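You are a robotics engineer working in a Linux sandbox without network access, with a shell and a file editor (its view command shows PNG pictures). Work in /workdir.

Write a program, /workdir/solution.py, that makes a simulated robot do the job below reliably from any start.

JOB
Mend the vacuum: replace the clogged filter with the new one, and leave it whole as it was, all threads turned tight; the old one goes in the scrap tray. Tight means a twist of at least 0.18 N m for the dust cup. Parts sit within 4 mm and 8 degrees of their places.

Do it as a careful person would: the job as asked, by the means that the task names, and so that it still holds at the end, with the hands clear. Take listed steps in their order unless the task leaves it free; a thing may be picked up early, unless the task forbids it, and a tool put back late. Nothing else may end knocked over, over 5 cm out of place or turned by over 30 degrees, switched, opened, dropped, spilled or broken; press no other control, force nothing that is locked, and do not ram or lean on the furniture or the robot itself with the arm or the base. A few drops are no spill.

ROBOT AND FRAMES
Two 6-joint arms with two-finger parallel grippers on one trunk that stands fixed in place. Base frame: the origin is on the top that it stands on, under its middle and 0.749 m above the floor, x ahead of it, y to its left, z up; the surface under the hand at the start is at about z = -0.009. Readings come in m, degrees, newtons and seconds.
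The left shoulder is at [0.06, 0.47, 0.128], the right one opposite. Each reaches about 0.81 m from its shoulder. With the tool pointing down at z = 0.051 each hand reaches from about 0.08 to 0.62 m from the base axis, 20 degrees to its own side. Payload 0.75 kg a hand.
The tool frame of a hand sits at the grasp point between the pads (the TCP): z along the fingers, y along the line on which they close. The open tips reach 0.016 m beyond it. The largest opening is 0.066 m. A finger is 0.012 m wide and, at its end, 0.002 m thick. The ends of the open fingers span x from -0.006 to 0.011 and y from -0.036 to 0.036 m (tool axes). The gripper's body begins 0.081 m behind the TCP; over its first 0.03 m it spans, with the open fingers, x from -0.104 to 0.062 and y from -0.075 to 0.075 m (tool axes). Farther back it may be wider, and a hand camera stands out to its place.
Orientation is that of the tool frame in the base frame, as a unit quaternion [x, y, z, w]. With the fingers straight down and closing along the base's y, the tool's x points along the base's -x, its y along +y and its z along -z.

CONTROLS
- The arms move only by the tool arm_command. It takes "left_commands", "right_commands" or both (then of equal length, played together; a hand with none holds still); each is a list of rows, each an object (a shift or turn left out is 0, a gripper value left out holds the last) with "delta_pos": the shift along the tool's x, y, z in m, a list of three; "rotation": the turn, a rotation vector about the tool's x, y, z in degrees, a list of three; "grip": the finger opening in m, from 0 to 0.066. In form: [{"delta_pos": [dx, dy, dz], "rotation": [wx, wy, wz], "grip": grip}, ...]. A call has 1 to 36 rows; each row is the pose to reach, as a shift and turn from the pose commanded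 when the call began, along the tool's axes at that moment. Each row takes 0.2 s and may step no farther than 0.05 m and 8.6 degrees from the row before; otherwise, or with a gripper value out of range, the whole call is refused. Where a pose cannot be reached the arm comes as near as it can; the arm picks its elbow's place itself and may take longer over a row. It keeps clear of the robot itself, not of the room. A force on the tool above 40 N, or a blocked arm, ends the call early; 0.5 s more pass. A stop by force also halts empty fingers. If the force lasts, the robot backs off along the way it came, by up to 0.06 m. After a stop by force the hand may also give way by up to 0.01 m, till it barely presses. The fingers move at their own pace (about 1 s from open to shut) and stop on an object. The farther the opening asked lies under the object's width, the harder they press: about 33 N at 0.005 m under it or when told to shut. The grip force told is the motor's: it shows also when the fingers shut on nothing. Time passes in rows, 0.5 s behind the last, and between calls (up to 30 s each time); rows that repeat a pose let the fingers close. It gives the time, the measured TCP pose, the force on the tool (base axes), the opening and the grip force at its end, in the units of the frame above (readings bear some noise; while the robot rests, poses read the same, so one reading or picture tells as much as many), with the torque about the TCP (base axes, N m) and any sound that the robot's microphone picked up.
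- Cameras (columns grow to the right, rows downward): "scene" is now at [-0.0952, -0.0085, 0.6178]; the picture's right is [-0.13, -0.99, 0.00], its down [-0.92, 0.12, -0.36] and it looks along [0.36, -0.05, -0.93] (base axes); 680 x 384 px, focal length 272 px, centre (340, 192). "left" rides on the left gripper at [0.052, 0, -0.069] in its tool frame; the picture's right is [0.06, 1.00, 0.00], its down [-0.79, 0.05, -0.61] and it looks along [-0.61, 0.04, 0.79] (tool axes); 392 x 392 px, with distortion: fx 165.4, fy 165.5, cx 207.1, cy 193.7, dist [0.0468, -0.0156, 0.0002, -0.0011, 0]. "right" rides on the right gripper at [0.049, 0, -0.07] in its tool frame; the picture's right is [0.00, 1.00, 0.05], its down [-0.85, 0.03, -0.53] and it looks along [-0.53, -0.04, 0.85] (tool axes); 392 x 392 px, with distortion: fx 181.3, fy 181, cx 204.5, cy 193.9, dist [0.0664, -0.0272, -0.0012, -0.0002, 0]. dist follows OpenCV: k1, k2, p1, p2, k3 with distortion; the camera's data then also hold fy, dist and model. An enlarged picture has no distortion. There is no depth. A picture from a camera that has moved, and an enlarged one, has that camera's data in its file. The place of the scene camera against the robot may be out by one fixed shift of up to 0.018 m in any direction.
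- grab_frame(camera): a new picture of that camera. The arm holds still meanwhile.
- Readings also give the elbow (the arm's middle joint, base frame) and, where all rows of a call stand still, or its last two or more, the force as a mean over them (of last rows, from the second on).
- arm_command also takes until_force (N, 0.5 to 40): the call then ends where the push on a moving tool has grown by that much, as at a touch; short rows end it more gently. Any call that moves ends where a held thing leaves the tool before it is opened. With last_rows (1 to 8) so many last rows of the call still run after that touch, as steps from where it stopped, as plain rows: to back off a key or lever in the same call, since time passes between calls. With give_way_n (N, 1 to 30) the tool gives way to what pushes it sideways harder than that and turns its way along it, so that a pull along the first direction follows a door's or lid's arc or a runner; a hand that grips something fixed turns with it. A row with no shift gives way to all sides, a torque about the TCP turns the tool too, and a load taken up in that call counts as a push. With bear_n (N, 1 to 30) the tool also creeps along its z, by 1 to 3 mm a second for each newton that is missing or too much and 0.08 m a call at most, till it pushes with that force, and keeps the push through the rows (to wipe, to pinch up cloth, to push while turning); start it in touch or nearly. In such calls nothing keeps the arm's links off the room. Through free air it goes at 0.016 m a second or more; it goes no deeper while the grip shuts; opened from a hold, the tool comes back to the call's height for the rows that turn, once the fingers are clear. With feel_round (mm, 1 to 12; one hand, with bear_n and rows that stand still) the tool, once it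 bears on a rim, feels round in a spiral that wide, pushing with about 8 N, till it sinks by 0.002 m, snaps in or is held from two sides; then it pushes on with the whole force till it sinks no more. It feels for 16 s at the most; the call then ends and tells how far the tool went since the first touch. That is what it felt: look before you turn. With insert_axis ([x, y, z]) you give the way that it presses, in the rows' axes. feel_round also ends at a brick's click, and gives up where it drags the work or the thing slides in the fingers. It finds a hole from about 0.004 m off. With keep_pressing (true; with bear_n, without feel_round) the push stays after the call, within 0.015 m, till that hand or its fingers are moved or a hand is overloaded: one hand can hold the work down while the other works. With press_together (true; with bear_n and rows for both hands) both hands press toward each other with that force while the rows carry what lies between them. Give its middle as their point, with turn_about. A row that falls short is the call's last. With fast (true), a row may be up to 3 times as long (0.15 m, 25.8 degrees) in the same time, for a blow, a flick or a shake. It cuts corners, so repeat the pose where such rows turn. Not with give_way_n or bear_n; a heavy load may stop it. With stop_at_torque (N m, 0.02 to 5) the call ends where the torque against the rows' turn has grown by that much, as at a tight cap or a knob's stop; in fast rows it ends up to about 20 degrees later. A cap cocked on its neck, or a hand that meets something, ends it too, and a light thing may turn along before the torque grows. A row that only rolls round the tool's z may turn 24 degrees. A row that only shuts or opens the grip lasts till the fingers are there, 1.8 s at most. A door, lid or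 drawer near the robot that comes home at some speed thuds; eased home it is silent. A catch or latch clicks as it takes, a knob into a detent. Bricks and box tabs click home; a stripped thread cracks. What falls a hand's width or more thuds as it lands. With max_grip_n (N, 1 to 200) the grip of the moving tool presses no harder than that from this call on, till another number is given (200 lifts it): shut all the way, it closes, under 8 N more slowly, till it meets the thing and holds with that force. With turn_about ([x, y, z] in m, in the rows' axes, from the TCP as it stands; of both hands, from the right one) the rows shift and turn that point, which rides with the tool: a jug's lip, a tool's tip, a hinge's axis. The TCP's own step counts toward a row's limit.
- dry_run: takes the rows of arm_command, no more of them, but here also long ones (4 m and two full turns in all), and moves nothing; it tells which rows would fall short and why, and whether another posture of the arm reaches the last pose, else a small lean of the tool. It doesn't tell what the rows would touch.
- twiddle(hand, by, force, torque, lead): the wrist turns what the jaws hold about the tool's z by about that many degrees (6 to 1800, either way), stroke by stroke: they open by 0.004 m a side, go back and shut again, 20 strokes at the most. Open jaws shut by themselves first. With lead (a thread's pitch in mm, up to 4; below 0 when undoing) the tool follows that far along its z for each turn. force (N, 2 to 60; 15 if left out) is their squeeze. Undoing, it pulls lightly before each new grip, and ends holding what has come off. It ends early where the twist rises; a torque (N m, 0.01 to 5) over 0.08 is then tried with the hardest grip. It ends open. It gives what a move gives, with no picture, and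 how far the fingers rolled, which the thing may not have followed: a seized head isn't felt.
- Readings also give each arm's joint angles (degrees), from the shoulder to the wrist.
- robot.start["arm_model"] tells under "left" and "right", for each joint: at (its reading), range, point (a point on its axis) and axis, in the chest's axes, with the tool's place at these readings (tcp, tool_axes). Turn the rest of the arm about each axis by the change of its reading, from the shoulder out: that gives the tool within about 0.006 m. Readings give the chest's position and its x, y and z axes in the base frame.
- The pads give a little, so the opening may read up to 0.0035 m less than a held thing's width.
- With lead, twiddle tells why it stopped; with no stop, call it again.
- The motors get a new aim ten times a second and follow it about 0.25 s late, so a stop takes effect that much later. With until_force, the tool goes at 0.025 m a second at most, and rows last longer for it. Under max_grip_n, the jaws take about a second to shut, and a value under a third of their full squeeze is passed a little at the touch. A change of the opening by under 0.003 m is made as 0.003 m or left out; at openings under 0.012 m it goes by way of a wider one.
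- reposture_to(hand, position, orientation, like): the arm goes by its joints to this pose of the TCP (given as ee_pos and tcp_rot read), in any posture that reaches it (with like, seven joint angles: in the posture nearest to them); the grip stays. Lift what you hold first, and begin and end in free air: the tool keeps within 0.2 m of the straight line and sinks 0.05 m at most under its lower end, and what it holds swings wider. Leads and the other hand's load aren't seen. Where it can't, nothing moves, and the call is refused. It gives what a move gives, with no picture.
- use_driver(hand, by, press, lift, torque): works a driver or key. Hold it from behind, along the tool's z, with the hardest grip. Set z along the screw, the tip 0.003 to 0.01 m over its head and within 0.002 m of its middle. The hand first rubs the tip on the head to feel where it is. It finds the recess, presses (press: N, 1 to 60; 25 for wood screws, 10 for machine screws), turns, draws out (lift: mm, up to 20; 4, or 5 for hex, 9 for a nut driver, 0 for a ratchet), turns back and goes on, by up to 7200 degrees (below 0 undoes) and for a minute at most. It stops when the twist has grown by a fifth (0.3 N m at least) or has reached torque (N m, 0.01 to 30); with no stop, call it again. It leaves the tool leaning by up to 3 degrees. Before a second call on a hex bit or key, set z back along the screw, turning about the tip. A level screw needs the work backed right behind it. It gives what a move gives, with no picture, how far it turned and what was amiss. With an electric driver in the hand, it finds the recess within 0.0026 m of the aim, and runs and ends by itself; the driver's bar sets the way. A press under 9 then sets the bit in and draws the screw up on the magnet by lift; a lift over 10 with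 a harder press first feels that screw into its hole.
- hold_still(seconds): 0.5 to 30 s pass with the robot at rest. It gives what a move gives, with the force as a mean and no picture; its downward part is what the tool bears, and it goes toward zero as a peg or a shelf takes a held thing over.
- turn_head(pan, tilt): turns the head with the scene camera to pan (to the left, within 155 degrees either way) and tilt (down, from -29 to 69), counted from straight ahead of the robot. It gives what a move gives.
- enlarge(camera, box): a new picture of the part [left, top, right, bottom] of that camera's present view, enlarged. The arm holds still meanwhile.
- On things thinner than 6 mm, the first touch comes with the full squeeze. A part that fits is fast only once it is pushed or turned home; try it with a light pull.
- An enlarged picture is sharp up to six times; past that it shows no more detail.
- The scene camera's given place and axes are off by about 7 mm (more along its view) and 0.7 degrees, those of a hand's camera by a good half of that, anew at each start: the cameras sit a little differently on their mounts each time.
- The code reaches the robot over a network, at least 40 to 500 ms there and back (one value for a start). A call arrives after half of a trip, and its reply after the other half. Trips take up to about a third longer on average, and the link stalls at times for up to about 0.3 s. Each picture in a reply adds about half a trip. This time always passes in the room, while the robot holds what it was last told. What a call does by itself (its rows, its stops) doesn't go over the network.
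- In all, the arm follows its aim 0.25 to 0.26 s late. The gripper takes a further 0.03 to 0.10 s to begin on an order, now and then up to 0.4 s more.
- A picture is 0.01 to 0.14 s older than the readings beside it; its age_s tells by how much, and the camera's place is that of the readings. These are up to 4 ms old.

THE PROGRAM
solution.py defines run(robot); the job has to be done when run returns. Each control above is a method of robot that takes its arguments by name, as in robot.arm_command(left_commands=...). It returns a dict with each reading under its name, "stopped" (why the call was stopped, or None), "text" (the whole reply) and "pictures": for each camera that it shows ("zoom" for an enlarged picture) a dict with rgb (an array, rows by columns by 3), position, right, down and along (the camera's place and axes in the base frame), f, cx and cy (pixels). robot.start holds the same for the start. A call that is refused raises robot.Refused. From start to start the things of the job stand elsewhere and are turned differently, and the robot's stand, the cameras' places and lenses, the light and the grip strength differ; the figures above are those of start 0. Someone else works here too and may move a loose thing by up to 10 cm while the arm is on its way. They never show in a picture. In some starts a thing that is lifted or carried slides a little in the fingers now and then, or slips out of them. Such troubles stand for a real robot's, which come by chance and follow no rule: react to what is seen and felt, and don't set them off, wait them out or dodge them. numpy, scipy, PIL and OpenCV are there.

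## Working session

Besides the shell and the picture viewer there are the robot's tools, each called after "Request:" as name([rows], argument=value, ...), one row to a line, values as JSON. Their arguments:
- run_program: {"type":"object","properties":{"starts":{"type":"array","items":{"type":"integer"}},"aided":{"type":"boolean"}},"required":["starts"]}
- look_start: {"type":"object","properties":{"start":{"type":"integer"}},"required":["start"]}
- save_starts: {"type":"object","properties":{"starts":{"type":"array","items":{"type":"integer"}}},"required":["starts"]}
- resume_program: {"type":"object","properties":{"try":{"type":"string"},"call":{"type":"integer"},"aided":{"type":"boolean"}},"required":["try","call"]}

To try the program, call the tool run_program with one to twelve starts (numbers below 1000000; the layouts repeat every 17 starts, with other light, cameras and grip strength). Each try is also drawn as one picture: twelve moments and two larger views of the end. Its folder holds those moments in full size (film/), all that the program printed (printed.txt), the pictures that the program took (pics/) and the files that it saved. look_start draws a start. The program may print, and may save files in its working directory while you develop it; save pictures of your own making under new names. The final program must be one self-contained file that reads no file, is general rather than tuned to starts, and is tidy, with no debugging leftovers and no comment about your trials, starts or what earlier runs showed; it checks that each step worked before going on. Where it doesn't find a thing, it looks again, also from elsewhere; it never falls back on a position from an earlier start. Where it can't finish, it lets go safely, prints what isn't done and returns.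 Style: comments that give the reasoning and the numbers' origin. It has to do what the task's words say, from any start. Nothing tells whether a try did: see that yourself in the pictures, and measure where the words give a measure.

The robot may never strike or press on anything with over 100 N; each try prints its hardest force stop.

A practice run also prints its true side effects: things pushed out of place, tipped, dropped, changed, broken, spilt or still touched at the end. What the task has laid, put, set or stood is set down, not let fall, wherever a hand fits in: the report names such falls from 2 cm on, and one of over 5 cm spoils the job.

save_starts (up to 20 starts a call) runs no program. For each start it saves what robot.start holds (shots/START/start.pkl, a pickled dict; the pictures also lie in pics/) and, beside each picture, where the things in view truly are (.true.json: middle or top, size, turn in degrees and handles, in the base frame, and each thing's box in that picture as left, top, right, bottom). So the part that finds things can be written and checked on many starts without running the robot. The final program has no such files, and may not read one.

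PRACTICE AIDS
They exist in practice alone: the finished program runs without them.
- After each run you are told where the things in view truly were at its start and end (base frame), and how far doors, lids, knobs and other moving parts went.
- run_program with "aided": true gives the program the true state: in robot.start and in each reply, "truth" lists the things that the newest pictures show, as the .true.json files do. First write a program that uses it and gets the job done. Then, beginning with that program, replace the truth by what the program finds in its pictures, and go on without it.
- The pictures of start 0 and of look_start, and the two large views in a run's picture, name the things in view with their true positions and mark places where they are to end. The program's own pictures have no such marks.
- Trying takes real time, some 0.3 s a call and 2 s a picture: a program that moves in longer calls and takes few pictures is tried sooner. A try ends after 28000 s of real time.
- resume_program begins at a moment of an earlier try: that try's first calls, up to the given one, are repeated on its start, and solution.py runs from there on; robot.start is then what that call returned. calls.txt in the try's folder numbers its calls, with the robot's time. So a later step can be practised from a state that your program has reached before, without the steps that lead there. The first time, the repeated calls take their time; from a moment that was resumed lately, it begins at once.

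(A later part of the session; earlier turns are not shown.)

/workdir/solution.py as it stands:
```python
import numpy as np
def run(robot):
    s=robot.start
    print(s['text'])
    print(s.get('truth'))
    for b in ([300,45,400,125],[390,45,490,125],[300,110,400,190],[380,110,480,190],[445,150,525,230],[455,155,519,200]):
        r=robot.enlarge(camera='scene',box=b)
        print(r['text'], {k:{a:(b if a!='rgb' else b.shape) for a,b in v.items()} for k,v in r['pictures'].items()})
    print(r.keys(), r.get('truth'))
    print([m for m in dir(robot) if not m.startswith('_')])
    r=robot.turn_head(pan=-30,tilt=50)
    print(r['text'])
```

Request:
run_program(starts=[10], aided=true)

```text
start 10: the program ran to its end; ended at 5 s after 7 calls; force stops 0; side effects: none; picture: runs/003_start10/film.png
truly, at the start (base frame, m): vacuum body middle [0.321, -0.26, 0.043], turned -95.0 degrees; new filter middle [0.407, -0.326, 0.019], turned -140.0 degrees; steel filter cage middle [0.321, -0.26, 0.114], turned -95.0 degrees; dust cup middle [0.321, -0.26, 0.132], turned -95.0 degrees; clogged filter middle [0.321, -0.26, 0.107], turned -95.0 degrees; scrap tray inside top [0.134, 0.255, -0.001], turned -91.0 degrees; scrap tray middle [0.134, 0.255, 0.009], turned -91.0 degrees
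truly, at the end (base frame, m): vacuum body middle [0.321, -0.26, 0.043], turned -95.0 degrees; new filter middle [0.407, -0.326, 0.019], turned -140.0 degrees; steel filter cage middle [0.321, -0.26, 0.114], turned -95.0 degrees; dust cup middle [0.321, -0.26, 0.132], turned -95.0 degrees; clogged filter middle [0.321, -0.26, 0.107], turned -95.0 degrees; scrap tray middle [0.134, 0.255, 0.009], turned -91.0 degrees
y': 393.6, 'age_s': 0.017, 'rgb': (384, 680, 3)}}
4.80 times; it has an f, cx and cy of its own {'zoom': {'position': array([-0.076 ,  0.0102,  0.6335]), 'right': array([ 0.1206, -0.9927,  0.    ]), 'down': array([-0.8306, -0.1009, -0.5477]), 'along': array([ 0.5437,  0.0661, -0.8367]), 'f': 1464.8, 'cx': -356.0, 'cy': 201.6, 'age_s': 0.024, 'rgb': (384, 680, 3)}}
8.53 times; it has an f, cx and cy of its own {'zoom': {'position': array([-0.076 ,  0.0102,  0.6335]), 'right': array([ 0.1206, -0.9927,  0.    ]), 'down': array([-0.8306, -0.1009, -0.5477]), 'along': array([ 0.5437,  0.0661, -0.8367]), 'f': 2604.1, 'cx': -914.4, 'cy': 315.7, 'age_s': 0.028, 'rgb': (384, 680, 3)}}
dict_keys(['stopped', 'text', '8.53 times; it has an f, cx and cy of its own', 'truth', 'pictures']) [{'name': 'vacuum body', 'centre': [0.321, -0.26, 0.043], 'size': [0.054, 0.054, 0.096], 'yaw': -95.0, 'tilt': 0, 'foot_top_z': [-0.005, 0.091]}, {'name': 'new filter', 'centre': [0.407, -0.326, 0.019], 'size': [0.033, 0.033, 0.048], 'yaw': -140.0, 'tilt': 0, 'foot_top_z': [-0.005, 0.043]}, {'name': 'steel filter cage', 'centre': [0.321, -0.26, 0.114], 'size': [0.04, 0.04, 0.045], 'yaw': -95.0, 'tilt': 0, 'foot_top_z': [0.091, 0.136]}, {'name': 'dust cup', 'centre': [0.321, -0.26, 0.132], 'size': [0.054, 0.054, 0.106], 'yaw': -95.0, 'tilt': 0, 'foot_top_z': [0.079, 0.185]}, {'name': 'clogged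 filter', 'centre': [0.321, -0.26, 0.107], 'size': [0.033, 0.033, 0.048], 'yaw': -95.0, 'tilt': 0, 'foot_top_z': [0.083, 0.131]}, {'name': 'scrap tray inside', 'top': [0.134, 0.255, -0.001], 'size': [0.112, 0.083], 'yaw': -91.0}, {'name': 'scrap tray', 'centre': [0.134, 0.255, 0.009], 'size': [0.122, 0.092, 0.027], 'yaw': -91.0, 'tilt': 0, 'foot_top_z': [-0.005, 0.023]}]
['Refused', 'start']
clock: 4.5
left_ee_pos: [0.3963, 0.4705, 0.266]
left_tcp_rot: [0.0, 1.0, 0.0, -0.005]
left_wrist_force: [-0.2, -0.2, 1.1]
left_torque: [-0.09, 0.2, -0.03]
left_width: 0.066
left_gripper_force: 0.0
left_joint angles: [-0.1, -3.6, 0.0, 86.9, 0.0, 97.3, -0.2]
left_elbow: [0.1009, 0.47, 0.4311]
right_ee_pos: [0.3522, -0.4569, 0.2705]
right_tcp_rot: [-0.001, 1.0, -0.001, -0.004]
right_wrist_force: [1.4, 0.2, 3.3]
right_torque: [-0.05, 0.28, 0.03]
right_width: 0.066
right_gripper_force: 0.1
right_joint angles: [2.6, -11.9, 0.0, 94.9, 0.0, 97.6, 2.5]
right_elbow: [0.0569, -0.47, 0.434]
chest position: [0.0001, -0.0001, 0.1279]
chest axes: [[1.0, 0.0, 0.0], [0.0, 1.0, 0.0], [0.0, 0.0, 1.0]]
head pan, tilt: [-29.9, 50.0]
```

```bash
cd /workdir; ls -R runs/003_start10; cat runs/003_start10/calls.txt; cat > mont.py <<'E'
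import sys
from PIL import Image, ImageDraw
def mont(files,out,cols=2,scale=1.0):
    ims=[Image.open(f).convert('RGB') for f in files]
    ims=[i.resize((int(i.width*scale),int(i.height*scale)),Image.LANCZOS) for i in ims]
    w=max(i.width for i in ims);h=max(i.height for i in ims)
    W=Image.new('RGB',(w*cols,h*((len(ims)+cols-1)//cols)))
    for k,i in enumerate(ims):
        ImageDraw.Draw(i).text((2,2),'/'.join(files[k].split('/')[-3::2]),fill=(255,255,0))
        W.paste(i,(w*(k%cols),h*(k//cols)))
    W.save(out)
if __name__=='__main__':
    mont(sys.argv[4:],sys.argv[1],int(sys.argv[2]),float(sys.argv[3]))
E
python3 mont.py pics/a.png 2 1 runs/003_start10/pics/*zoom*.png
```

```text
runs/003_start10:
calls.txt
film
film.png
pics
printed.txt
solution.py

runs/003_start10/film:
00_0s.png
01_0s.png
02_0s.png
03_0s.png
04_0s.png
05_0s.png
06_5s.png
07_5s.png
08_5s.png
09_5s.png
10_5s.png
11_5s.png

runs/003_start10/pics:
000_left.json
000_left.png
000_right.json
000_right.png
000_scene.json
000_scene.png
001_zoom.json
001_zoom.png
002_zoom.json
002_zoom.png
003_zoom.json
003_zoom.png
004_zoom.json
004_zoom.png
005_zoom.json
005_zoom.png
006_zoom.json
006_zoom.png
1 0.2 s enlarge
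2 0.7 s enlarge
3 1.2 s enlarge
4 1.6 s enlarge
5 2.1 s enlarge
6 2.7 s enlarge
7 4.5 s turn_head
```

View /workdir/pics/a.png

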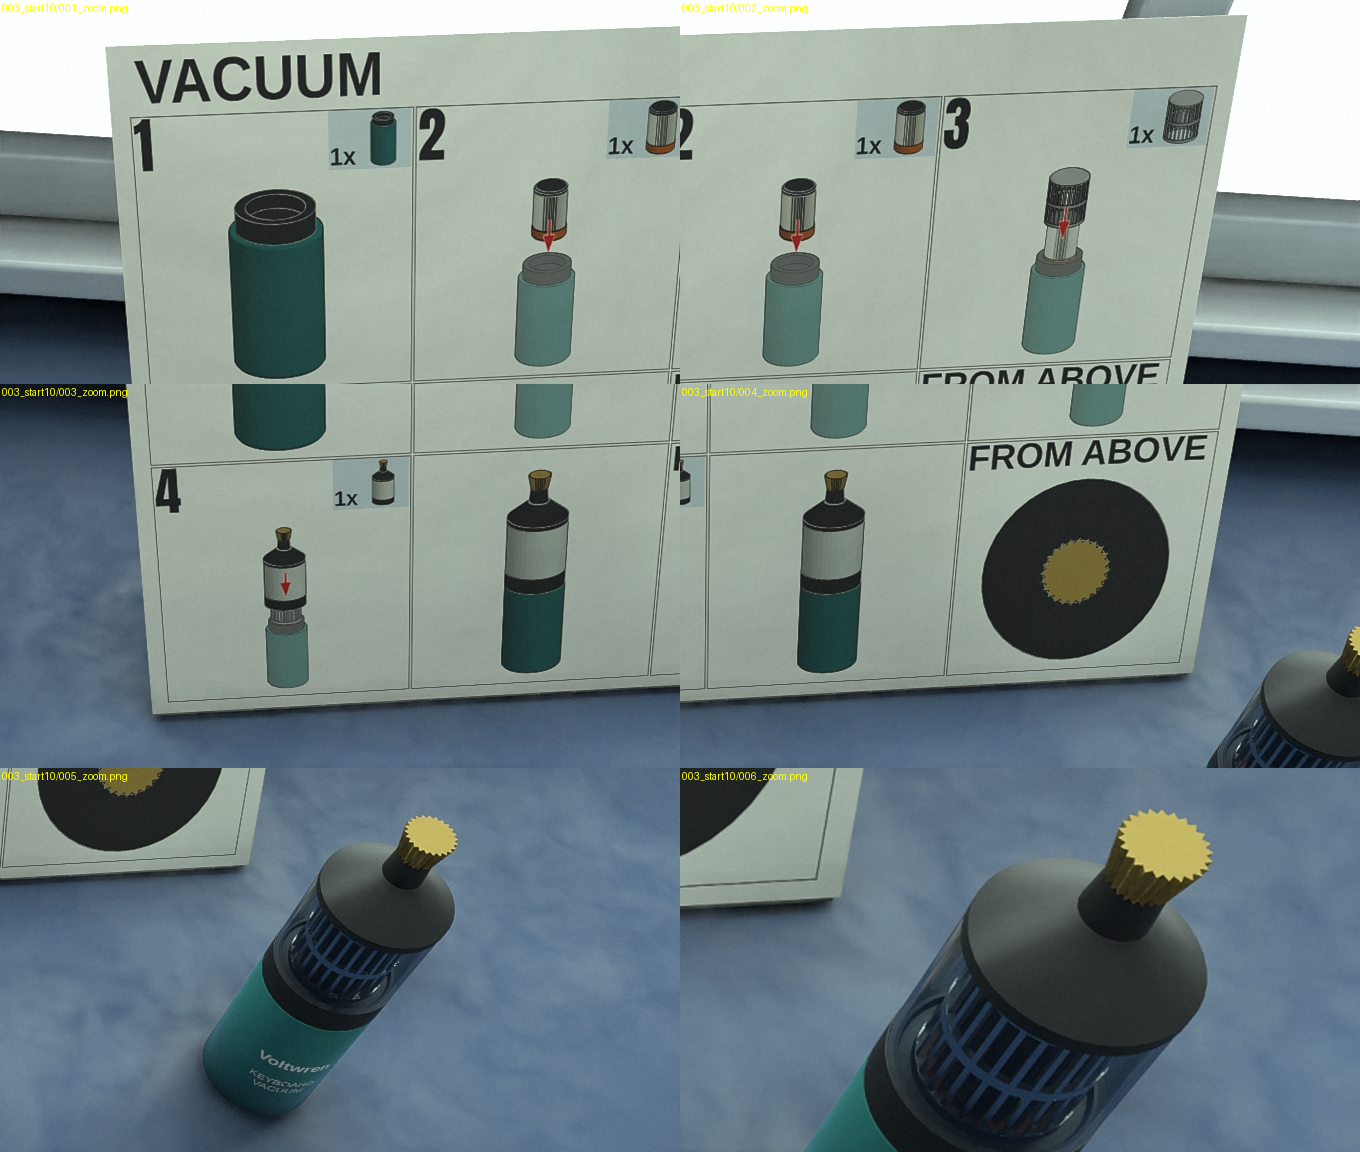

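View /workdir/runs/003_start10/film.png

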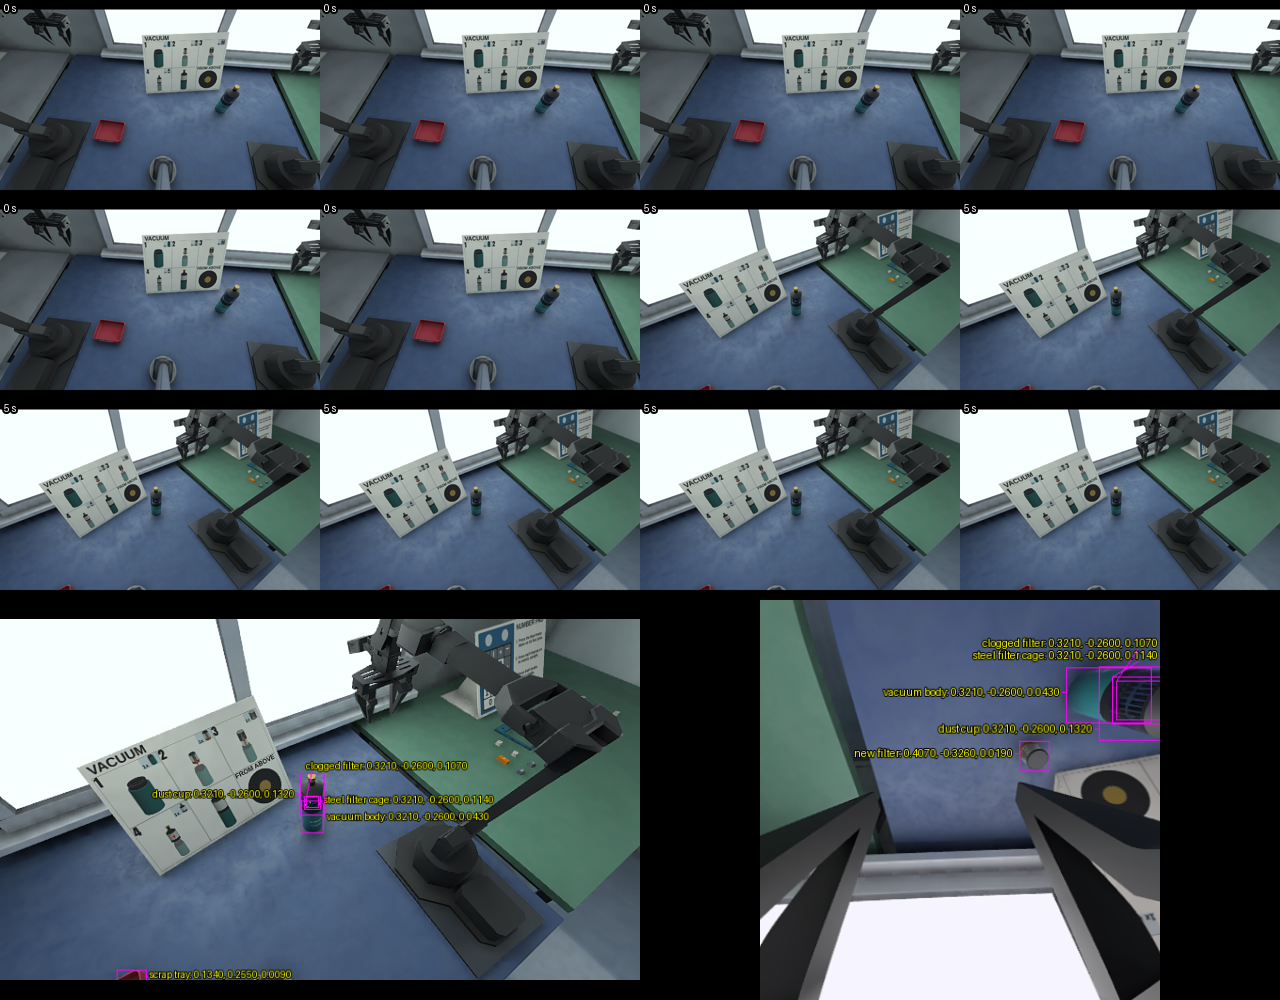

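```bash
mkdir -p /workdir/dev; cd /workdir; cat > dev/lib0.py <<'E'
import numpy as np, pickle, time
from scipy.spatial.transform import Rotation as Rot
np.set_printoptions(precision=4,suppress=True,linewidth=170)
SH={'left':np.array([0.06,0.47,0.128]),'right':np.array([0.06,-0.47,0.128])}
def rv(v): return Rot.from_rotvec(np.radians(v)).as_matrix()
def lg(R): return np.degrees(Rot.from_matrix(R).as_rotvec())
DOWN=np.diag([-1.,1,-1])
def down(yaw): return rv([0,0,yaw])@DOWN
def side(yaw,dip): return rv([0,0,yaw])@rv([0,-(90-dip),0])@DOWN
def bearing(h,p): return np.degrees(np.arctan2(p[1]-SH[h][1],p[0]-SH[h][0]))
class Bot:
    def __init__(s,robot):
        s.r=robot; s.last=robot.start; s.log=[]; s.truth={}
        s.note(robot.start)
        s.cmd={h:s.pose(h) for h in SH}
    def note(s,r):
        if 'left_ee_pos' in r: s.last=r
        for t in r.get('truth',[]) or []: s.truth[t['name']]=t
        return r
    def pose(s,h): return np.array(s.last[h+'_ee_pos']),Rot.from_quat(s.last[h+'_tcp_rot']).as_matrix()
    def extra(s,r):
        return [l for l in r['text'].split('\n') if not l.startswith(('left_','right_','chest','head','clock'))]
    def show(s,h,tag=''):
        p,R=s.pose(h); c,Rc=s.cmd[h]; L=s.last
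        print(tag,L['clock'],h[0],'p',p,'e',np.round((p-c)*1000,1),'re',np.round(lg(R@Rc.T),1),'F',L[h+'_wrist_force'],'T',L[h+'_torque'],'w',L[h+'_width'],L[h+'_gripper_force'],'q',L[h+'_joint angles'],s.extra(L))
    def tr(s,*names):
        for n in names or s.truth:
            t=s.truth.get(n)
            if t: print('     ',n,t.get('centre'),'yaw',t['yaw'],'tilt',t.get('tilt'),t.get('foot_top_z'))
    def rows(s,h,p,R,step=0.03,astep=7):
        c,Rc=s.cmd[h]; d=Rc.T@(p-c); w=lg(Rc.T@R)
        n=max(1,int(np.ceil(max(np.linalg.norm(d)/step,np.linalg.norm(w)/astep))))
        return d,w,n
    def move(s,h,p=None,R=None,grip=None,step=0.03,astep=7,hold=0,**kw):
        p=s.cmd[h][0] if p is None else np.array(p,float); R=s.cmd[h][1] if R is None else R
        while True:
            d,w,n=s.rows(h,p,R,step,astep); m=min(n,36-hold)
            rows=[dict(delta_pos=(d*(i+1)/n).tolist(),rotation=(w*(i+1)/n).tolist()) for i in range(m)]
            rows+=[dict(rows[-1])]*hold
            if grip is not None: rows[0]['grip']=grip
            r=s.note(s.r.arm_command(**{h+'_commands':rows},**kw))
            c,Rc=s.cmd[h]; s.cmd[h]=(c+Rc@d*m/n,Rc@rv(w*m/n))
            if r['stopped']:
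                s.show(h,'STOP'); s.cmd[h]=s.pose(h); return r
            if m==n: return r
    def settle(s,h,p,R,n=2,**kw):
        p=np.array(p,float)
        for i in range(n):
            a,Ra=s.pose(h); c,Rc=s.cmd[h]
            r=s.move(h,c+p-a,R@Ra.T@Rc,**kw)
            if r['stopped']: break
        return r
    def grip(s,h,g,**kw):
        return s.note(s.r.arm_command(**{h+'_commands':[dict(grip=g)]},**kw))
    def pic(s,cam,box=None,tag=''):
        r=s.r.grab_frame(camera=cam) if box is None else s.r.enlarge(camera=cam,box=[int(b) for b in box])
        s.note(r); P=dict(list(r['pictures'].values())[0])
        s.log.append(dict(cam=cam,tag=tag,box=box,pic=P,truth=r.get('truth'),read={k:v for k,v in s.last.items() if k not in('pictures','text','truth')}))
        if box is None and cam=='scene': s.sc=P
        return P
    def zoom(s,p,half=0.1,tag=''):
        P=getattr(s,'sc',None) or s.pic('scene')
        d=np.array(p)-P['position']; z=d@P['along']; u=P['cx']+P['f']*d@P['right']/z; v=P['cy']+P['f']*d@P['down']/z; k=P['f']*half/z
        return s.pic('scene',[max(0,u-k),max(0,v-k),min(680,u+k),min(384,v+k)],tag)
    def save(s): pickle.dump(s.log,open('log.pkl','wb'))
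def run(robot):
    b=Bot(robot)
    try: main(b)
    finally: b.save()
E
cat > dev/e1.py <<'E'
def main(b):
    V=np.array(b.truth['vacuum body']['centre']); z0=b.truth['vacuum body']['foot_top_z'][0]; top=b.truth['dust cup']['foot_top_z'][1]
    t=time.time()
    r=b.move('left',[0.3,0.25,0.3]); print(r['text'], r['pictures'].keys(), time.time()-t); b.show('left')
    yl=bearing('left',V); Rl=side(yl,15)
    pl=np.array([V[0],V[1],z0+0.055])
    b.move('left',pl-0.13*Rl[:,2]+[0,0,0.1],Rl); b.show('left')
    b.settle('left',pl-0.1*Rl[:,2],Rl,1); b.show('left')
    b.settle('left',pl-0.1*Rl[:,2],Rl,1); b.show('left')
    b.pic('scene'); b.zoom(pl-0.15*Rl[:,2],0.13); b.pic('left')
    yr=bearing('right',V); R=down(yr); p=np.array([V[0],V[1],top+0.04])
    b.move('right',p+[0,0,0.05],R); b.show('right'); b.pic('right')
    for i in range(3):
        b.settle('right',p,R,1); b.show('right')
    b.pic('right'); b.pic('right',[100,60,300,260]); b.pic('scene'); b.zoom(p+[0,0,0.03],0.12)
    for g in (0.03,0.0,0.066):
        b.grip('right',g); b.show('right'); b.pic('right',[100,60,300,260])
    for ax in range(3):
        for sg in (1,1,1,1,1,-1,-1,-1,-1,-1):
            d=np.zeros(3); d[ax]=sg*0.001
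            b.move('right',b.cmd['right'][0]+R@d); b.show('right','step%d %d'%(ax,sg))
    for a in (-90,0,90):
        b.settle('right',p,down(yr+a),2); b.show('right'); b.pic('right',[100,60,300,260]); b.zoom(p+[0,0,0.03],0.12)
    b.tr()
E
cat dev/lib0.py dev/e1.py > solution.py
```

```text
(no output)
```

Request:
run_program(starts=[16], aided=true)

```text
start 16: the program ran to its end; ended at 57 s after 64 calls; force stops 0; side effects: none; picture: runs/004_start16/film.png
truly, at the start (base frame, m): vacuum body middle [0.298, -0.003, 0.042], turned -81.0 degrees; new filter middle [0.286, -0.196, 0.02], turned -50.0 degrees; steel filter cage middle [0.298, -0.003, 0.108], turned -81.0 degrees; dust cup middle [0.298, -0.003, 0.126], turned 6.0 degrees; clogged filter middle [0.298, -0.003, 0.102], turned -81.0 degrees; scrap tray inside top [0.109, 0.183, 0.001], turned -89.0 degrees; vacuum leaflet middle [0.519, -0.044, 0.127], turned -100.0 degrees; scrap tray middle [0.109, 0.183, 0.011], turned -89.0 degrees
truly, at the end (base frame, m): vacuum body middle [0.298, -0.003, 0.042], turned -81.0 degrees; new filter middle [0.286, -0.196, 0.02], turned -50.0 degrees; steel filter cage middle [0.298, -0.003, 0.108], turned -81.0 degrees; dust cup middle [0.298, -0.003, 0.126], turned 6.0 degrees; clogged filter middle [0.298, -0.003, 0.102], turned -81.0 degrees; scrap tray inside top [0.109, 0.183, 0.001], turned -89.0 degrees; scrap tray middle [0.109, 0.183, 0.011], turned -89.0 degrees; vacuum leaflet middle [0.519, -0.044, 0.127], turned -100.0 degrees
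1.1, 3.8, 1.8] T [-0.05, 0.06, -0.03] w 0.0656 0.1 q [63.1, 41.4, 0.0, 31.2, 0.4, 108.0, 0.0] ["right joints allow a turn about the tool's z of: [170.0, -170.0]"]
step2 -1 40.7 r p [0.2974 0.0005 0.2033] e [ -1.5 -27.3   0.9] re [ -0.8   0.3 -13. ] F [-7.1, -14.0, -8.4] T [0.31, -0.08, 0.0] w 0.0656 0.1 q [63.1, 41.4, 0.0, 31.2, 0.4, 108.1, 0.0] ["right joints allow a turn about the tool's z of: [170.0, -170.0]"]
step2 -1 41.5 r p [0.2971 0.0003 0.2047] e [ -1.8 -27.5   1.3] re [ -0.8   0.3 -13. ] F [-7.4, -13.2, -9.3] T [0.3, -0.1, 0.0] w 0.0656 0.0 q [63.1, 41.5, 0.0, 30.9, 0.4, 108.3, 0.0] ["right joints allow a turn about the tool's z of: [170.0, -170.0]"]
step2 -1 42.3 r p [0.297  0.     0.2063] e [ -1.9 -27.8   1.9] re [ -0.8   0.2 -13. ] F [-6.9, -14.4, -8.8] T [0.24, -0.12, -0.03] w 0.0656 0.0 q [63.1, 41.5, 0.0, 30.5, 0.4, 108.6, 0.0] ["right joints allow a turn about the tool's z of: [170.0, -170.0]"]
step2 -1 43.1 r p [0.2972 0.     0.2093] e [ -1.7 -27.8   3.9] re [ -0.4   0.2 -13. ] F [-9.8, -16.1, -8.9] T [0.29, -0.14, -0.01] w 0.0656 0.1 q [63.1, 41.5, 0.0, 29.9, 0.4, 109.0, 0.0] ["right joints allow a turn about the tool's z of: [170.0, -170.0]"]
 47.4 r p [ 0.2989 -0.0014  0.2061] e [ -1.3 -27.6   0.7] re [ -1.1  -0.  -13. ] F [9.7, 18.0, 7.2] T [-0.25, 0.1, 0.01] w 0.0656 0.0 q [63.1, 41.6, 0.0, 30.4, -0.4, 108.8, 90.1] ["right joints allow a turn about the tool's z of: [80.0, -260.0]"]
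 51.7 r p [ 0.2996 -0.0022  0.211 ] e [ -1.3 -27.6   4.8] re [ -0.4   0.  -13.6] F [4.6, 7.6, 4.4] T [-0.19, 0.18, 0.03] w 0.0656 0.1 q [62.8, 42.0, 0.0, 28.7, 0.2, 110.1, -0.2] ["right joints allow a turn about the tool's z of: [170.0, -170.0]"]
 56.3 r p [ 0.2991 -0.0028  0.2125] e [ -0.1 -26.8  -3.3] re [ -1.6   0.6 -13.4] F [-3.8, -6.2, -6.7] T [0.28, -0.08, -0.01] w 0.0656 0.0 q [63.0, 42.0, 0.0, 28.3, -0.3, 110.5, -90.4] ["right joints allow a turn about the tool's z of: [260.0, -80.0]"]
      vacuum body [0.298, -0.003, 0.042] yaw -81.0 tilt 0 [-0.003, 0.087]
      new filter [0.286, -0.196, 0.02] yaw -50.0 tilt 0 [-0.003, 0.042]
      steel filter cage [0.298, -0.003, 0.108] yaw -81.0 tilt 0 [0.087, 0.129]
      dust cup [0.298, -0.003, 0.126] yaw 6.0 tilt 0 [0.076, 0.176]
      clogged filter [0.298, -0.003, 0.102] yaw -81.0 tilt 0 [0.079, 0.124]
      scrap tray inside None yaw -89.0 tilt None None
      vacuum leaflet [0.519, -0.044, 0.127] yaw -100.0 tilt 0 [-0.003, 0.258]
      scrap tray [0.109, 0.183, 0.011] yaw -89.0 tilt 0 [-0.003, 0.025]
```

```bash
cd /workdir; d=$(ls -d runs/*|tail -1); ls $d $d/pics; cat $d/printed.txt
```

```text
runs/004_start16:
calls.txt
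film
film.png
log.pkl
pics
printed.txt
solution.py

runs/004_start16/pics:
000_left.json
000_left.png
000_right.json
000_right.png
000_scene.json
000_scene.png
006_scene.json
006_scene.png
007_zoom.json
007_zoom.png
008_left.json
008_left.png
010_right.json
010_right.png
015_right.json
015_right.png
016_zoom.json
016_zoom.png
017_scene.json
017_scene.png
018_zoom.json
018_zoom.png
020_zoom.json
020_zoom.png
022_zoom.json
022_zoom.png
024_zoom.json
024_zoom.png
063_zoom.json
063_zoom.png
064_zoom.json
064_zoom.png
067_zoom.json
067_zoom.png
068_zoom.json
068_zoom.png
072_zoom.json
072_zoom.png
073_zoom.json
073_zoom.png
clock: 1.8
left_ee_pos: [0.3025, 0.2477, 0.2953]
left_tcp_rot: [0.001, 1.0, 0.01, -0.009]
left_wrist_force: [9.9, -8.8, 8.9]
left_torque: [0.22, 0.15, 0.02]
left_width: 0.066
left_gripper_force: 0.2
left_joint angles: [42.5, -3.5, 0.0, 81.2, 0.0, 103.9, 42.4]
left_elbow: [0.09, 0.4422, 0.431]
right_ee_pos: [0.2586, -0.1322, 0.3047]
right_tcp_rot: [-0.001, 1.0, -0.006, -0.002]
right_wrist_force: [-1.3, -3.2, -1.5]
right_torque: [0.04, -0.01, -0.02]
right_width: 0.066
right_gripper_force: 0.1
right_joint angles: [59.6, 9.5, 0.0, 63.0, -0.1, 108.2, 59.5]
right_elbow: [0.115, -0.3768, 0.4141]
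left joints allow a turn about the tool's z of: [210.0, -130.0]
chest position: [-0.0001, -0.0001, 0.128]
chest axes: [[1.0, 0.0, 0.0], [0.0, 1.0, 0.0], [0.0, 0.0, 1.0]]
head pan, tilt: [-2.0, 63.1] dict_keys([]) 0.903496503829956
 1.8 l p [0.3025 0.2477 0.2953] e [ 2.5 -2.3 -4.7] re [0.6 0.7 0. ] F [9.9, -8.8, 8.9] T [0.22, 0.15, 0.02] w 0.066 0.2 q [42.5, -3.5, 0.0, 81.2, 0.0, 103.9, 42.4] ["left joints allow a turn about the tool's z of: [210.0, -130.0]"]
 5.1 l p [0.2509 0.1333 0.2135] e [ 9.3 24.1 27.9] re [ 5.5 10.6  9.2] F [-0.4, -1.7, 2.2] T [0.0, -0.06, 0.25] w 0.066 0.1 q [64.0, -23.2, 0.0, 138.7, -91.2, 6.9, 101.2] ["left hand out of reach, approached as far as the arm can: row 12 (row 12: the arm can't take that pose from this posture; short by 0.004 m and 2.0 degrees)", "left joints allow a turn about the tool's z of: [280.0, -80.0]"]
 6.9 l p [0.2417 0.1103 0.1288] e [-3.5 51.1 78.8] re [ 8.3 14.6 13.4] F [0.6, -1.7, 7.9] T [0.24, 0.19, 0.02] w 0.066 0.2 q [66.1, -5.4, 0.0, 147.5, -169.2, 32.9, 175.2] ['left hand out of reach, approached as far as the arm can: row 4 (row 4: joint 6 at its end (1 is at the shoulder); short by 0.029 m and 3.0 degrees)', "left joints allow a turn about the tool's z of: [350.0, 0.0]"]
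 7.7 l p [0.2416 0.1067 0.1205] e [-16.5  74.6 121.4] re [10.9 17.8 17.2] F [0.4, -0.1, 7.5] T [0.26, 0.19, 0.07] w 0.066 0.0 q [66.4, -2.7, 0.0, 147.6, -169.8, 36.5, 175.4] ['left hand out of reach, approached as far as the arm can: row 1 (row 1: joint 6 at its end (1 is at the shoulder); short by 0.02 m and 2.0 degrees)', "left joints allow a turn about the tool's z of: [350.0, 0.0]"]
 10.4 r p [ 0.2908 -0.03    0.2738] e [ -7.2 -27.    7.8] re [ -0.1  -0.2 -13.3] F [0.7, 1.4, 1.8] T [-0.25, 0.15, -0.03] w 0.066 0.1 q [62.5, 41.6, 0.0, 15.9, -0.4, 122.5, 12.5] ['right hand out of reach, approached as far as the arm can: row 8 (row 8: the arm is stretched; short by 0.014 m and 6.0 degrees)', "right joints allow a turn about the tool's z of: [160.0, -180.0]"]
 11.7 r p [ 0.3024 -0.0061  0.2184] e [ -2.8 -30.1  10.2] re [ -0.2  -0.3 -13.4] F [2.2, 4.0, 4.0] T [-0.24, 0.21, -0.01] w 0.066 0.0 q [62.5, 41.0, 0.0, 29.0, -0.1, 110.1, -0.6] ["right joints allow a turn about the tool's z of: [170.0, -170.0]"]
 12.5 r p [ 0.2999 -0.0037  0.2164] e [ -0.9 -30.8  10.6] re [ -0.3  -0.3 -13.2] F [-10.4, -21.3, -9.2] T [0.01, 0.07, 0.06] w 0.066 0.1 q [62.8, 41.3, 0.0, 28.7, -0.1, 110.1, -0.5] ["right joints allow a turn about the tool's z of: [170.0, -170.0]"]
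 13.3 r p [ 0.2991 -0.0009  0.2147] e [  0.2 -28.7   9.3] re [  0.1   0.  -13. ] F [3.0, 7.0, 6.0] T [-0.26, 0.17, 0.05] w 0.066 0.1 q [62.9, 41.3, 0.0, 29.1, 0.4, 109.3, -0.2] ["right joints allow a turn about the tool's z of: [170.0, -170.0]"]
 15.0 r p [ 0.2988 -0.0002  0.2136] e [ -0.1 -28.    8.2] re [  0.1   0.  -13. ] F [5.3, 9.3, 7.9] T [-0.26, 0.16, 0.05] w 0.03 0.0 q [62.9, 41.3, 0.0, 29.4, 0.4, 109.0, -0.2] ["right joints allow a turn about the tool's z of: [170.0, -170.0]"]
 16.4 r p [ 0.2987 -0.0005  0.211 ] e [ -0.2 -28.3   5.6] re [ -0.2   0.1 -13. ] F [6.1, 12.4, 7.4] T [-0.25, 0.17, 0.02] w 0.0 25.6 q [62.9, 41.3, 0.0, 29.9, 0.4, 108.8, -0.2] ["right joints allow a turn about the tool's z of: [170.0, -170.0]"]
 18.5 r p [ 0.2983 -0.001   0.2133] e [ -0.6 -28.8   7.9] re [ -0.1  -0.  -13. ] F [-10.5, -19.8, -9.7] T [0.24, -0.13, 0.03] w 0.0656 0.0 q [62.9, 41.4, 0.0, 29.3, 0.4, 109.3, -0.2] ["right joints allow a turn about the tool's z of: [170.0, -170.0]"]
step0 1 19.4 r p [ 0.2983 -0.0011  0.2132] e [ -0.1 -28.    7.8] re [ -0.1  -0.  -13. ] F [2.7, 3.7, 4.2] T [-0.21, 0.11, 0.04] w 0.0656 0.0 q [62.9, 41.3, 0.0, 29.4, 0.4, 109.3, -0.2] ["right joints allow a turn about the tool's z of: [170.0, -170.0]"]
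step0 1 20.2 r p [ 0.2982 -0.0009  0.2081] e [  0.2 -26.9   2.7] re [ -0.7   0.3 -13. ] F [8.2, 14.1, 8.1] T [-0.23, 0.17, 0.03] w 0.0656 0.0 q [62.9, 41.3, 0.0, 30.6, 0.4, 108.7, -0.2] ["right joints allow a turn about the tool's z of: [170.0, -170.0]"]
step0 1 21.0 r p [ 0.298  -0.0016  0.2038] e [  0.5 -26.7  -1.6] re [ -1.2   0.4 -13. ] F [11.0, 20.0, 8.7] T [-0.25, 0.19, 0.01] w 0.0656 0.0 q [62.9, 41.2, 0.0, 31.5, 0.4, 108.4, -0.2] ["right joints allow a turn about the tool's z of: [170.0, -170.0]"]
step0 1 21.8 r p [ 0.2972 -0.0019  0.198 ] e [  0.1 -26.1  -7.4] re [ -1.7   0.7 -13. ] F [13.3, 25.1, 7.7] T [-0.24, 0.14, 0.02] w 0.0656 0.1 q [63.0, 41.2, 0.0, 32.7, 0.4, 107.8, -0.2] ["right joints allow a turn about the tool's z of: [170.0, -170.0]"]
step0 1 22.6 r p [ 0.2967 -0.0019  0.1979] e [  0.1 -25.2  -7.5] re [ -1.8   0.6 -13. ] F [13.7, 26.4, 8.8] T [-0.25, 0.17, 0.02] w 0.0656 0.0 q [63.0, 41.1, 0.0, 33.0, 0.4, 107.7, -0.1] ["right joints allow a turn about the tool's z of: [170.0, -170.0]"]
step0 -1 23.3 r p [ 0.2966 -0.0017  0.1987] e [ -0.5 -25.9  -6.7] re [ -1.6   0.6 -13. ] F [-1.1, -4.8, -7.4] T [0.29, -0.07, 0.07] w 0.0656 0.0 q [63.0, 41.1, 0.0, 32.8, 0.4, 107.7, -0.1] ["right joints allow a turn about the tool's z of: [170.0, -170.0]"]
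step0 -1 24.3 r p [ 0.2969 -0.0015  0.2   ] e [ -0.6 -26.6  -5.4] re [ -1.5   0.6 -13. ] F [-1.2, -3.7, -6.4] T [0.19, -0.08, 0.02] w 0.0656 0.1 q [63.0, 41.1, 0.0, 32.6, 0.4, 107.8, -0.1] ["right joints allow a turn about the tool's z of: [170.0, -170.0]"]
step0 -1 25.1 r p [ 0.2969 -0.0013  0.2023] e [ -1.1 -27.3  -3.1] re [ -1.2   0.4 -13. ] F [-4.4, -9.6, -8.7] T [0.27, -0.11, 0.02] w 0.0656 0.1 q [63.0, 41.1, 0.0, 32.0, 0.4, 108.0, -0.1] ["right joints allow a turn about the tool's z of: [170.0, -170.0]"]
step0 -1 25.9 r p [ 0.2971 -0.0009  0.208 ] e [ -1.3 -27.8   2.6] re [ -0.7   0.3 -13. ] F [-7.6, -15.3, -9.1] T [0.31, -0.15, 0.0] w 0.0656 0.0 q [63.0, 41.1, 0.0, 30.8, 0.4, 108.6, -0.1] ["right joints allow a turn about the tool's z of: [170.0, -170.0]"]
step0 -1 26.7 r p [ 0.2973 -0.0007  0.2112] e [ -1.6 -28.5   5.8] re [ -0.4   0.1 -13. ] F [-8.0, -17.0, -10.1] T [0.26, -0.12, 0.02] w 0.0656 0.1 q [63.0, 41.2, 0.0, 30.2, 0.4, 108.9, -0.1] ["right joints allow a turn about the tool's z of: [170.0, -170.0]"]
step1 1 27.5 r p [ 0.2973 -0.0006  0.2147] e [ -0.7 -28.9   9.3] re [  0.  -0. -13.] F [-11.4, -21.7, -10.8] T [0.29, -0.13, 0.05] w 0.0656 0.1 q [63.0, 41.2, 0.0, 29.4, 0.4, 109.2, -0.1] ["right joints allow a turn about the tool's z of: [170.0, -170.0]"]
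step1 1 28.3 r p [ 0.2965 -0.0001  0.2148] e [ -0.6 -28.8   9.4] re [  0.  -0. -13.] F [-11.4, -21.6, -9.9] T [0.28, -0.13, 0.04] w 0.0656 0.0 q [63.1, 41.2, 0.0, 29.4, 0.4, 109.2, 0.0] ["right joints allow a turn about the tool's z of: [170.0, -170.0]"]
step1 1 29.1 r p [ 0.2958 -0.      0.2146] e [ -0.4 -29.2   9.2] re [  0.  -0. -13.] F [-9.3, -20.6, -10.7] T [0.24, -0.12, -0.01] w 0.0656 0.1 q [63.2, 41.2, 0.0, 29.4, 0.4, 109.2, 0.1] ["right joints allow a turn about the tool's z of: [170.0, -170.0]"]
step1 1 30.1 r p [0.295  0.0007 0.2152] e [ -0.3 -28.9   9.8] re [  0.  -0. -13.] F [-9.7, -22.9, -9.9] T [0.31, -0.11, 0.04] w 0.0656 0.1 q [63.4, 41.2, 0.0, 29.2, 0.4, 109.3, 0.2] ["right joints allow a turn about the tool's z of: [170.0, -170.0]"]
step1 1 31.0 r p [0.2941 0.0016 0.216 ] e [ -0.3 -28.5  10.6] re [  0.2  -0.1 -13. ] F [-10.5, -21.4, -9.9] T [0.26, -0.13, 0.04] w 0.0656 0.1 q [63.5, 41.3, 0.0, 28.8, 0.4, 109.5, 0.3] ["right joints allow a turn about the tool's z of: [170.0, -170.0]"]
step1 -1 31.8 r p [0.2941 0.0017 0.216 ] e [ -1.2 -27.9  10.6] re [  0.  -0. -13.] F [-7.5, -15.3, -7.3] T [0.22, -0.08, 0.01] w 0.0656 0.1 q [63.5, 41.4, 0.0, 28.6, 0.4, 109.6, 0.3] ["right joints allow a turn about the tool's z of: [170.0, -170.0]"]
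step1 -1 32.6 r p [0.2941 0.0017 0.2162] e [ -2.1 -27.5  10.8] re [  0.  -0. -13.] F [-10.9, -22.0, -9.7] T [0.3, -0.1, -0.01] w 0.0656 0.1 q [63.5, 41.5, 0.0, 28.4, 0.4, 109.8, 0.3] ["right joints allow a turn about the tool's z of: [170.0, -170.0]"]
step1 -1 33.4 r p [0.2945 0.0012 0.2161] e [ -2.6 -27.5  10.7] re [  0.  -0. -13.] F [-5.1, -9.1, -3.8] T [0.13, 0.01, -0.02] w 0.0656 0.0 q [63.4, 41.5, 0.0, 28.4, 0.4, 109.7, 0.3] ["right joints allow a turn about the tool's z of: [170.0, -170.0]"]
step1 -1 34.2 r p [0.2952 0.001  0.2161] e [ -2.8 -27.3  10.7] re [  0.  -0. -13.] F [-5.0, -8.9, -1.9] T [0.05, 0.04, -0.04] w 0.0656 0.1 q [63.3, 41.5, 0.0, 28.4, 0.4, 109.7, 0.2] ["right joints allow a turn about the tool's z of: [170.0, -170.0]"]
step1 -1 35.2 r p [0.2967 0.0004 0.2114] e [ -2.2 -27.4   6. ] re [ -0.3   0.  -13. ] F [-2.2, -3.7, -2.2] T [0.04, -0.02, -0.07] w 0.0656 0.0 q [63.2, 41.5, 0.0, 29.5, 0.4, 109.2, 0.0] ["right joints allow a turn about the tool's z of: [170.0, -170.0]"]
step2 1 36.0 r p [0.2967 0.0005 0.2114] e [ -2.2 -27.3   7. ] re [ -0.2   0.1 -13. ] F [4.9, 8.3, 5.9] T [-0.27, 0.15, 0.0] w 0.0656 0.1 q [63.2, 41.5, 0.0, 29.5, 0.4, 109.1, 0.0] ["right joints allow a turn about the tool's z of: [170.0, -170.0]"]
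step2 1 36.8 r p [0.297  0.0006 0.21  ] e [ -1.9 -27.2   6.6] re [ -0.3   0.  -13. ] F [5.2, 11.9, 7.1] T [-0.26, 0.16, -0.03] w 0.0656 0.0 q [63.2, 41.5, 0.0, 29.8, 0.4, 108.8, 0.0] ["right joints allow a turn about the tool's z of: [170.0, -170.0]"]
step2 1 37.6 r p [0.2971 0.001  0.2094] e [ -1.8 -26.8   7. ] re [ -0.3   0.  -13. ] F [5.6, 11.1, 6.8] T [-0.28, 0.16, -0.02] w 0.0656 0.1 q [63.2, 41.5, 0.0, 30.0, 0.4, 108.7, 0.0] ["right joints allow a turn about the tool's z of: [170.0, -170.0]"]
step2 1 38.4 r p [0.2971 0.001  0.2094] e [ -1.8 -26.8   8. ] re [ -0.3   0.  -13. ] F [5.3, 11.1, 7.2] T [-0.26, 0.16, 0.0] w 0.0656 0.1 q [63.2, 41.5, 0.0, 30.0, 0.4, 108.7, 0.0] ["right joints allow a turn about the tool's z of: [170.0, -170.0]"]
step2 1 39.1 r p [0.2975 0.0008 0.2032] e [ -1.4 -27.    2.8] re [ -0.8   0.2 -13. ] F [7.1, 13.2, 7.1] T [-0.22, 0.18, -0.01] w 0.0656 0.1 q [63.1, 41.4, 0.0, 31.3, 0.4, 108.0, 0.0] ["right joints allow a turn about the tool's z of: [170.0, -170.0]"]
step2 -1 39.9 r p [0.2975 0.0008 0.2032] e [ -1.4 -27.    1.8] re [ -0.8   0.2 -13. ] F [1.1, 3.8, 1.8] T [-0.05, 0.06, -0.03] w 0.0656 0.1 q [63.1, 41.4, 0.0, 31.2, 0.4, 108.0, 0.0] ["right joints allow a turn about the tool's z of: [170.0, -170.0]"]
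step2 -1 40.7 r p [0.2974 0.0005 0.2033] e [ -1.5 -27.3   0.9] re [ -0.8   0.3 -13. ] F [-7.1, -14.0, -8.4] T [0.31, -0.08, 0.0] w 0.0656 0.1 q [63.1, 41.4, 0.0, 31.2, 0.4, 108.1, 0.0] ["right joints allow a turn about the tool's z of: [170.0, -170.0]"]
step2 -1 41.5 r p [0.2971 0.0003 0.2047] e [ -1.8 -27.5   1.3] re [ -0.8   0.3 -13. ] F [-7.4, -13.2, -9.3] T [0.3, -0.1, 0.0] w 0.0656 0.0 q [63.1, 41.5, 0.0, 30.9, 0.4, 108.3, 0.0] ["right joints allow a turn about the tool's z of: [170.0, -170.0]"]
step2 -1 42.3 r p [0.297  0.     0.2063] e [ -1.9 -27.8   1.9] re [ -0.8   0.2 -13. ] F [-6.9, -14.4, -8.8] T [0.24, -0.12, -0.03] w 0.0656 0.0 q [63.1, 41.5, 0.0, 30.5, 0.4, 108.6, 0.0] ["right joints allow a turn about the tool's z of: [170.0, -170.0]"]
step2 -1 43.1 r p [0.2972 0.     0.2093] e [ -1.7 -27.8   3.9] re [ -0.4   0.2 -13. ] F [-9.8, -16.1, -8.9] T [0.29, -0.14, -0.01] w 0.0656 0.1 q [63.1, 41.5, 0.0, 29.9, 0.4, 109.0, 0.0] ["right joints allow a turn about the tool's z of: [170.0, -170.0]"]
 47.4 r p [ 0.2989 -0.0014  0.2061] e [ -1.3 -27.6   0.7] re [ -1.1  -0.  -13. ] F [9.7, 18.0, 7.2] T [-0.25, 0.1, 0.01] w 0.0656 0.0 q [63.1, 41.6, 0.0, 30.4, -0.4, 108.8, 90.1] ["right joints allow a turn about the tool's z of: [80.0, -260.0]"]
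 51.7 r p [ 0.2996 -0.0022  0.211 ] e [ -1.3 -27.6   4.8] re [ -0.4   0.  -13.6] F [4.6, 7.6, 4.4] T [-0.19, 0.18, 0.03] w 0.0656 0.1 q [62.8, 42.0, 0.0, 28.7, 0.2, 110.1, -0.2] ["right joints allow a turn about the tool's z of: [170.0, -170.0]"]
 56.3 r p [ 0.2991 -0.0028  0.2125] e [ -0.1 -26.8  -3.3] re [ -1.6   0.6 -13.4] F [-3.8, -6.2, -6.7] T [0.28, -0.08, -0.01] w 0.0656 0.0 q [63.0, 42.0, 0.0, 28.3, -0.3, 110.5, -90.4] ["right joints allow a turn about the tool's z of: [260.0, -80.0]"]
      vacuum body [0.298, -0.003, 0.042] yaw -81.0 tilt 0 [-0.003, 0.087]
      new filter [0.286, -0.196, 0.02] yaw -50.0 tilt 0 [-0.003, 0.042]
      steel filter cage [0.298, -0.003, 0.108] yaw -81.0 tilt 0 [0.087, 0.129]
      dust cup [0.298, -0.003, 0.126] yaw 6.0 tilt 0 [0.076, 0.176]
      clogged filter [0.298, -0.003, 0.102] yaw -81.0 tilt 0 [0.079, 0.124]
      scrap tray inside None yaw -89.0 tilt None None
      vacuum leaflet [0.519, -0.044, 0.127] yaw -100.0 tilt 0 [-0.003, 0.258]
      scrap tray [0.109, 0.183, 0.011] yaw -89.0 tilt 0 [-0.003, 0.025]
```

```bash
cd /workdir; d=runs/004_start16/pics; python3 mont.py pics/a.png 2 1 $d/007_zoom.png $d/017_scene.png $d/018_zoom.png $d/064_zoom.png $d/073_zoom.png; python3 mont.py pics/b.png 4 1 $d/008_left.png $d/010_right.png $d/015_right.png $d/016_zoom.png $d/020_zoom.png $d/022_zoom.png $d/063_zoom.png $d/072_zoom.png
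```

```text
(no output)
```

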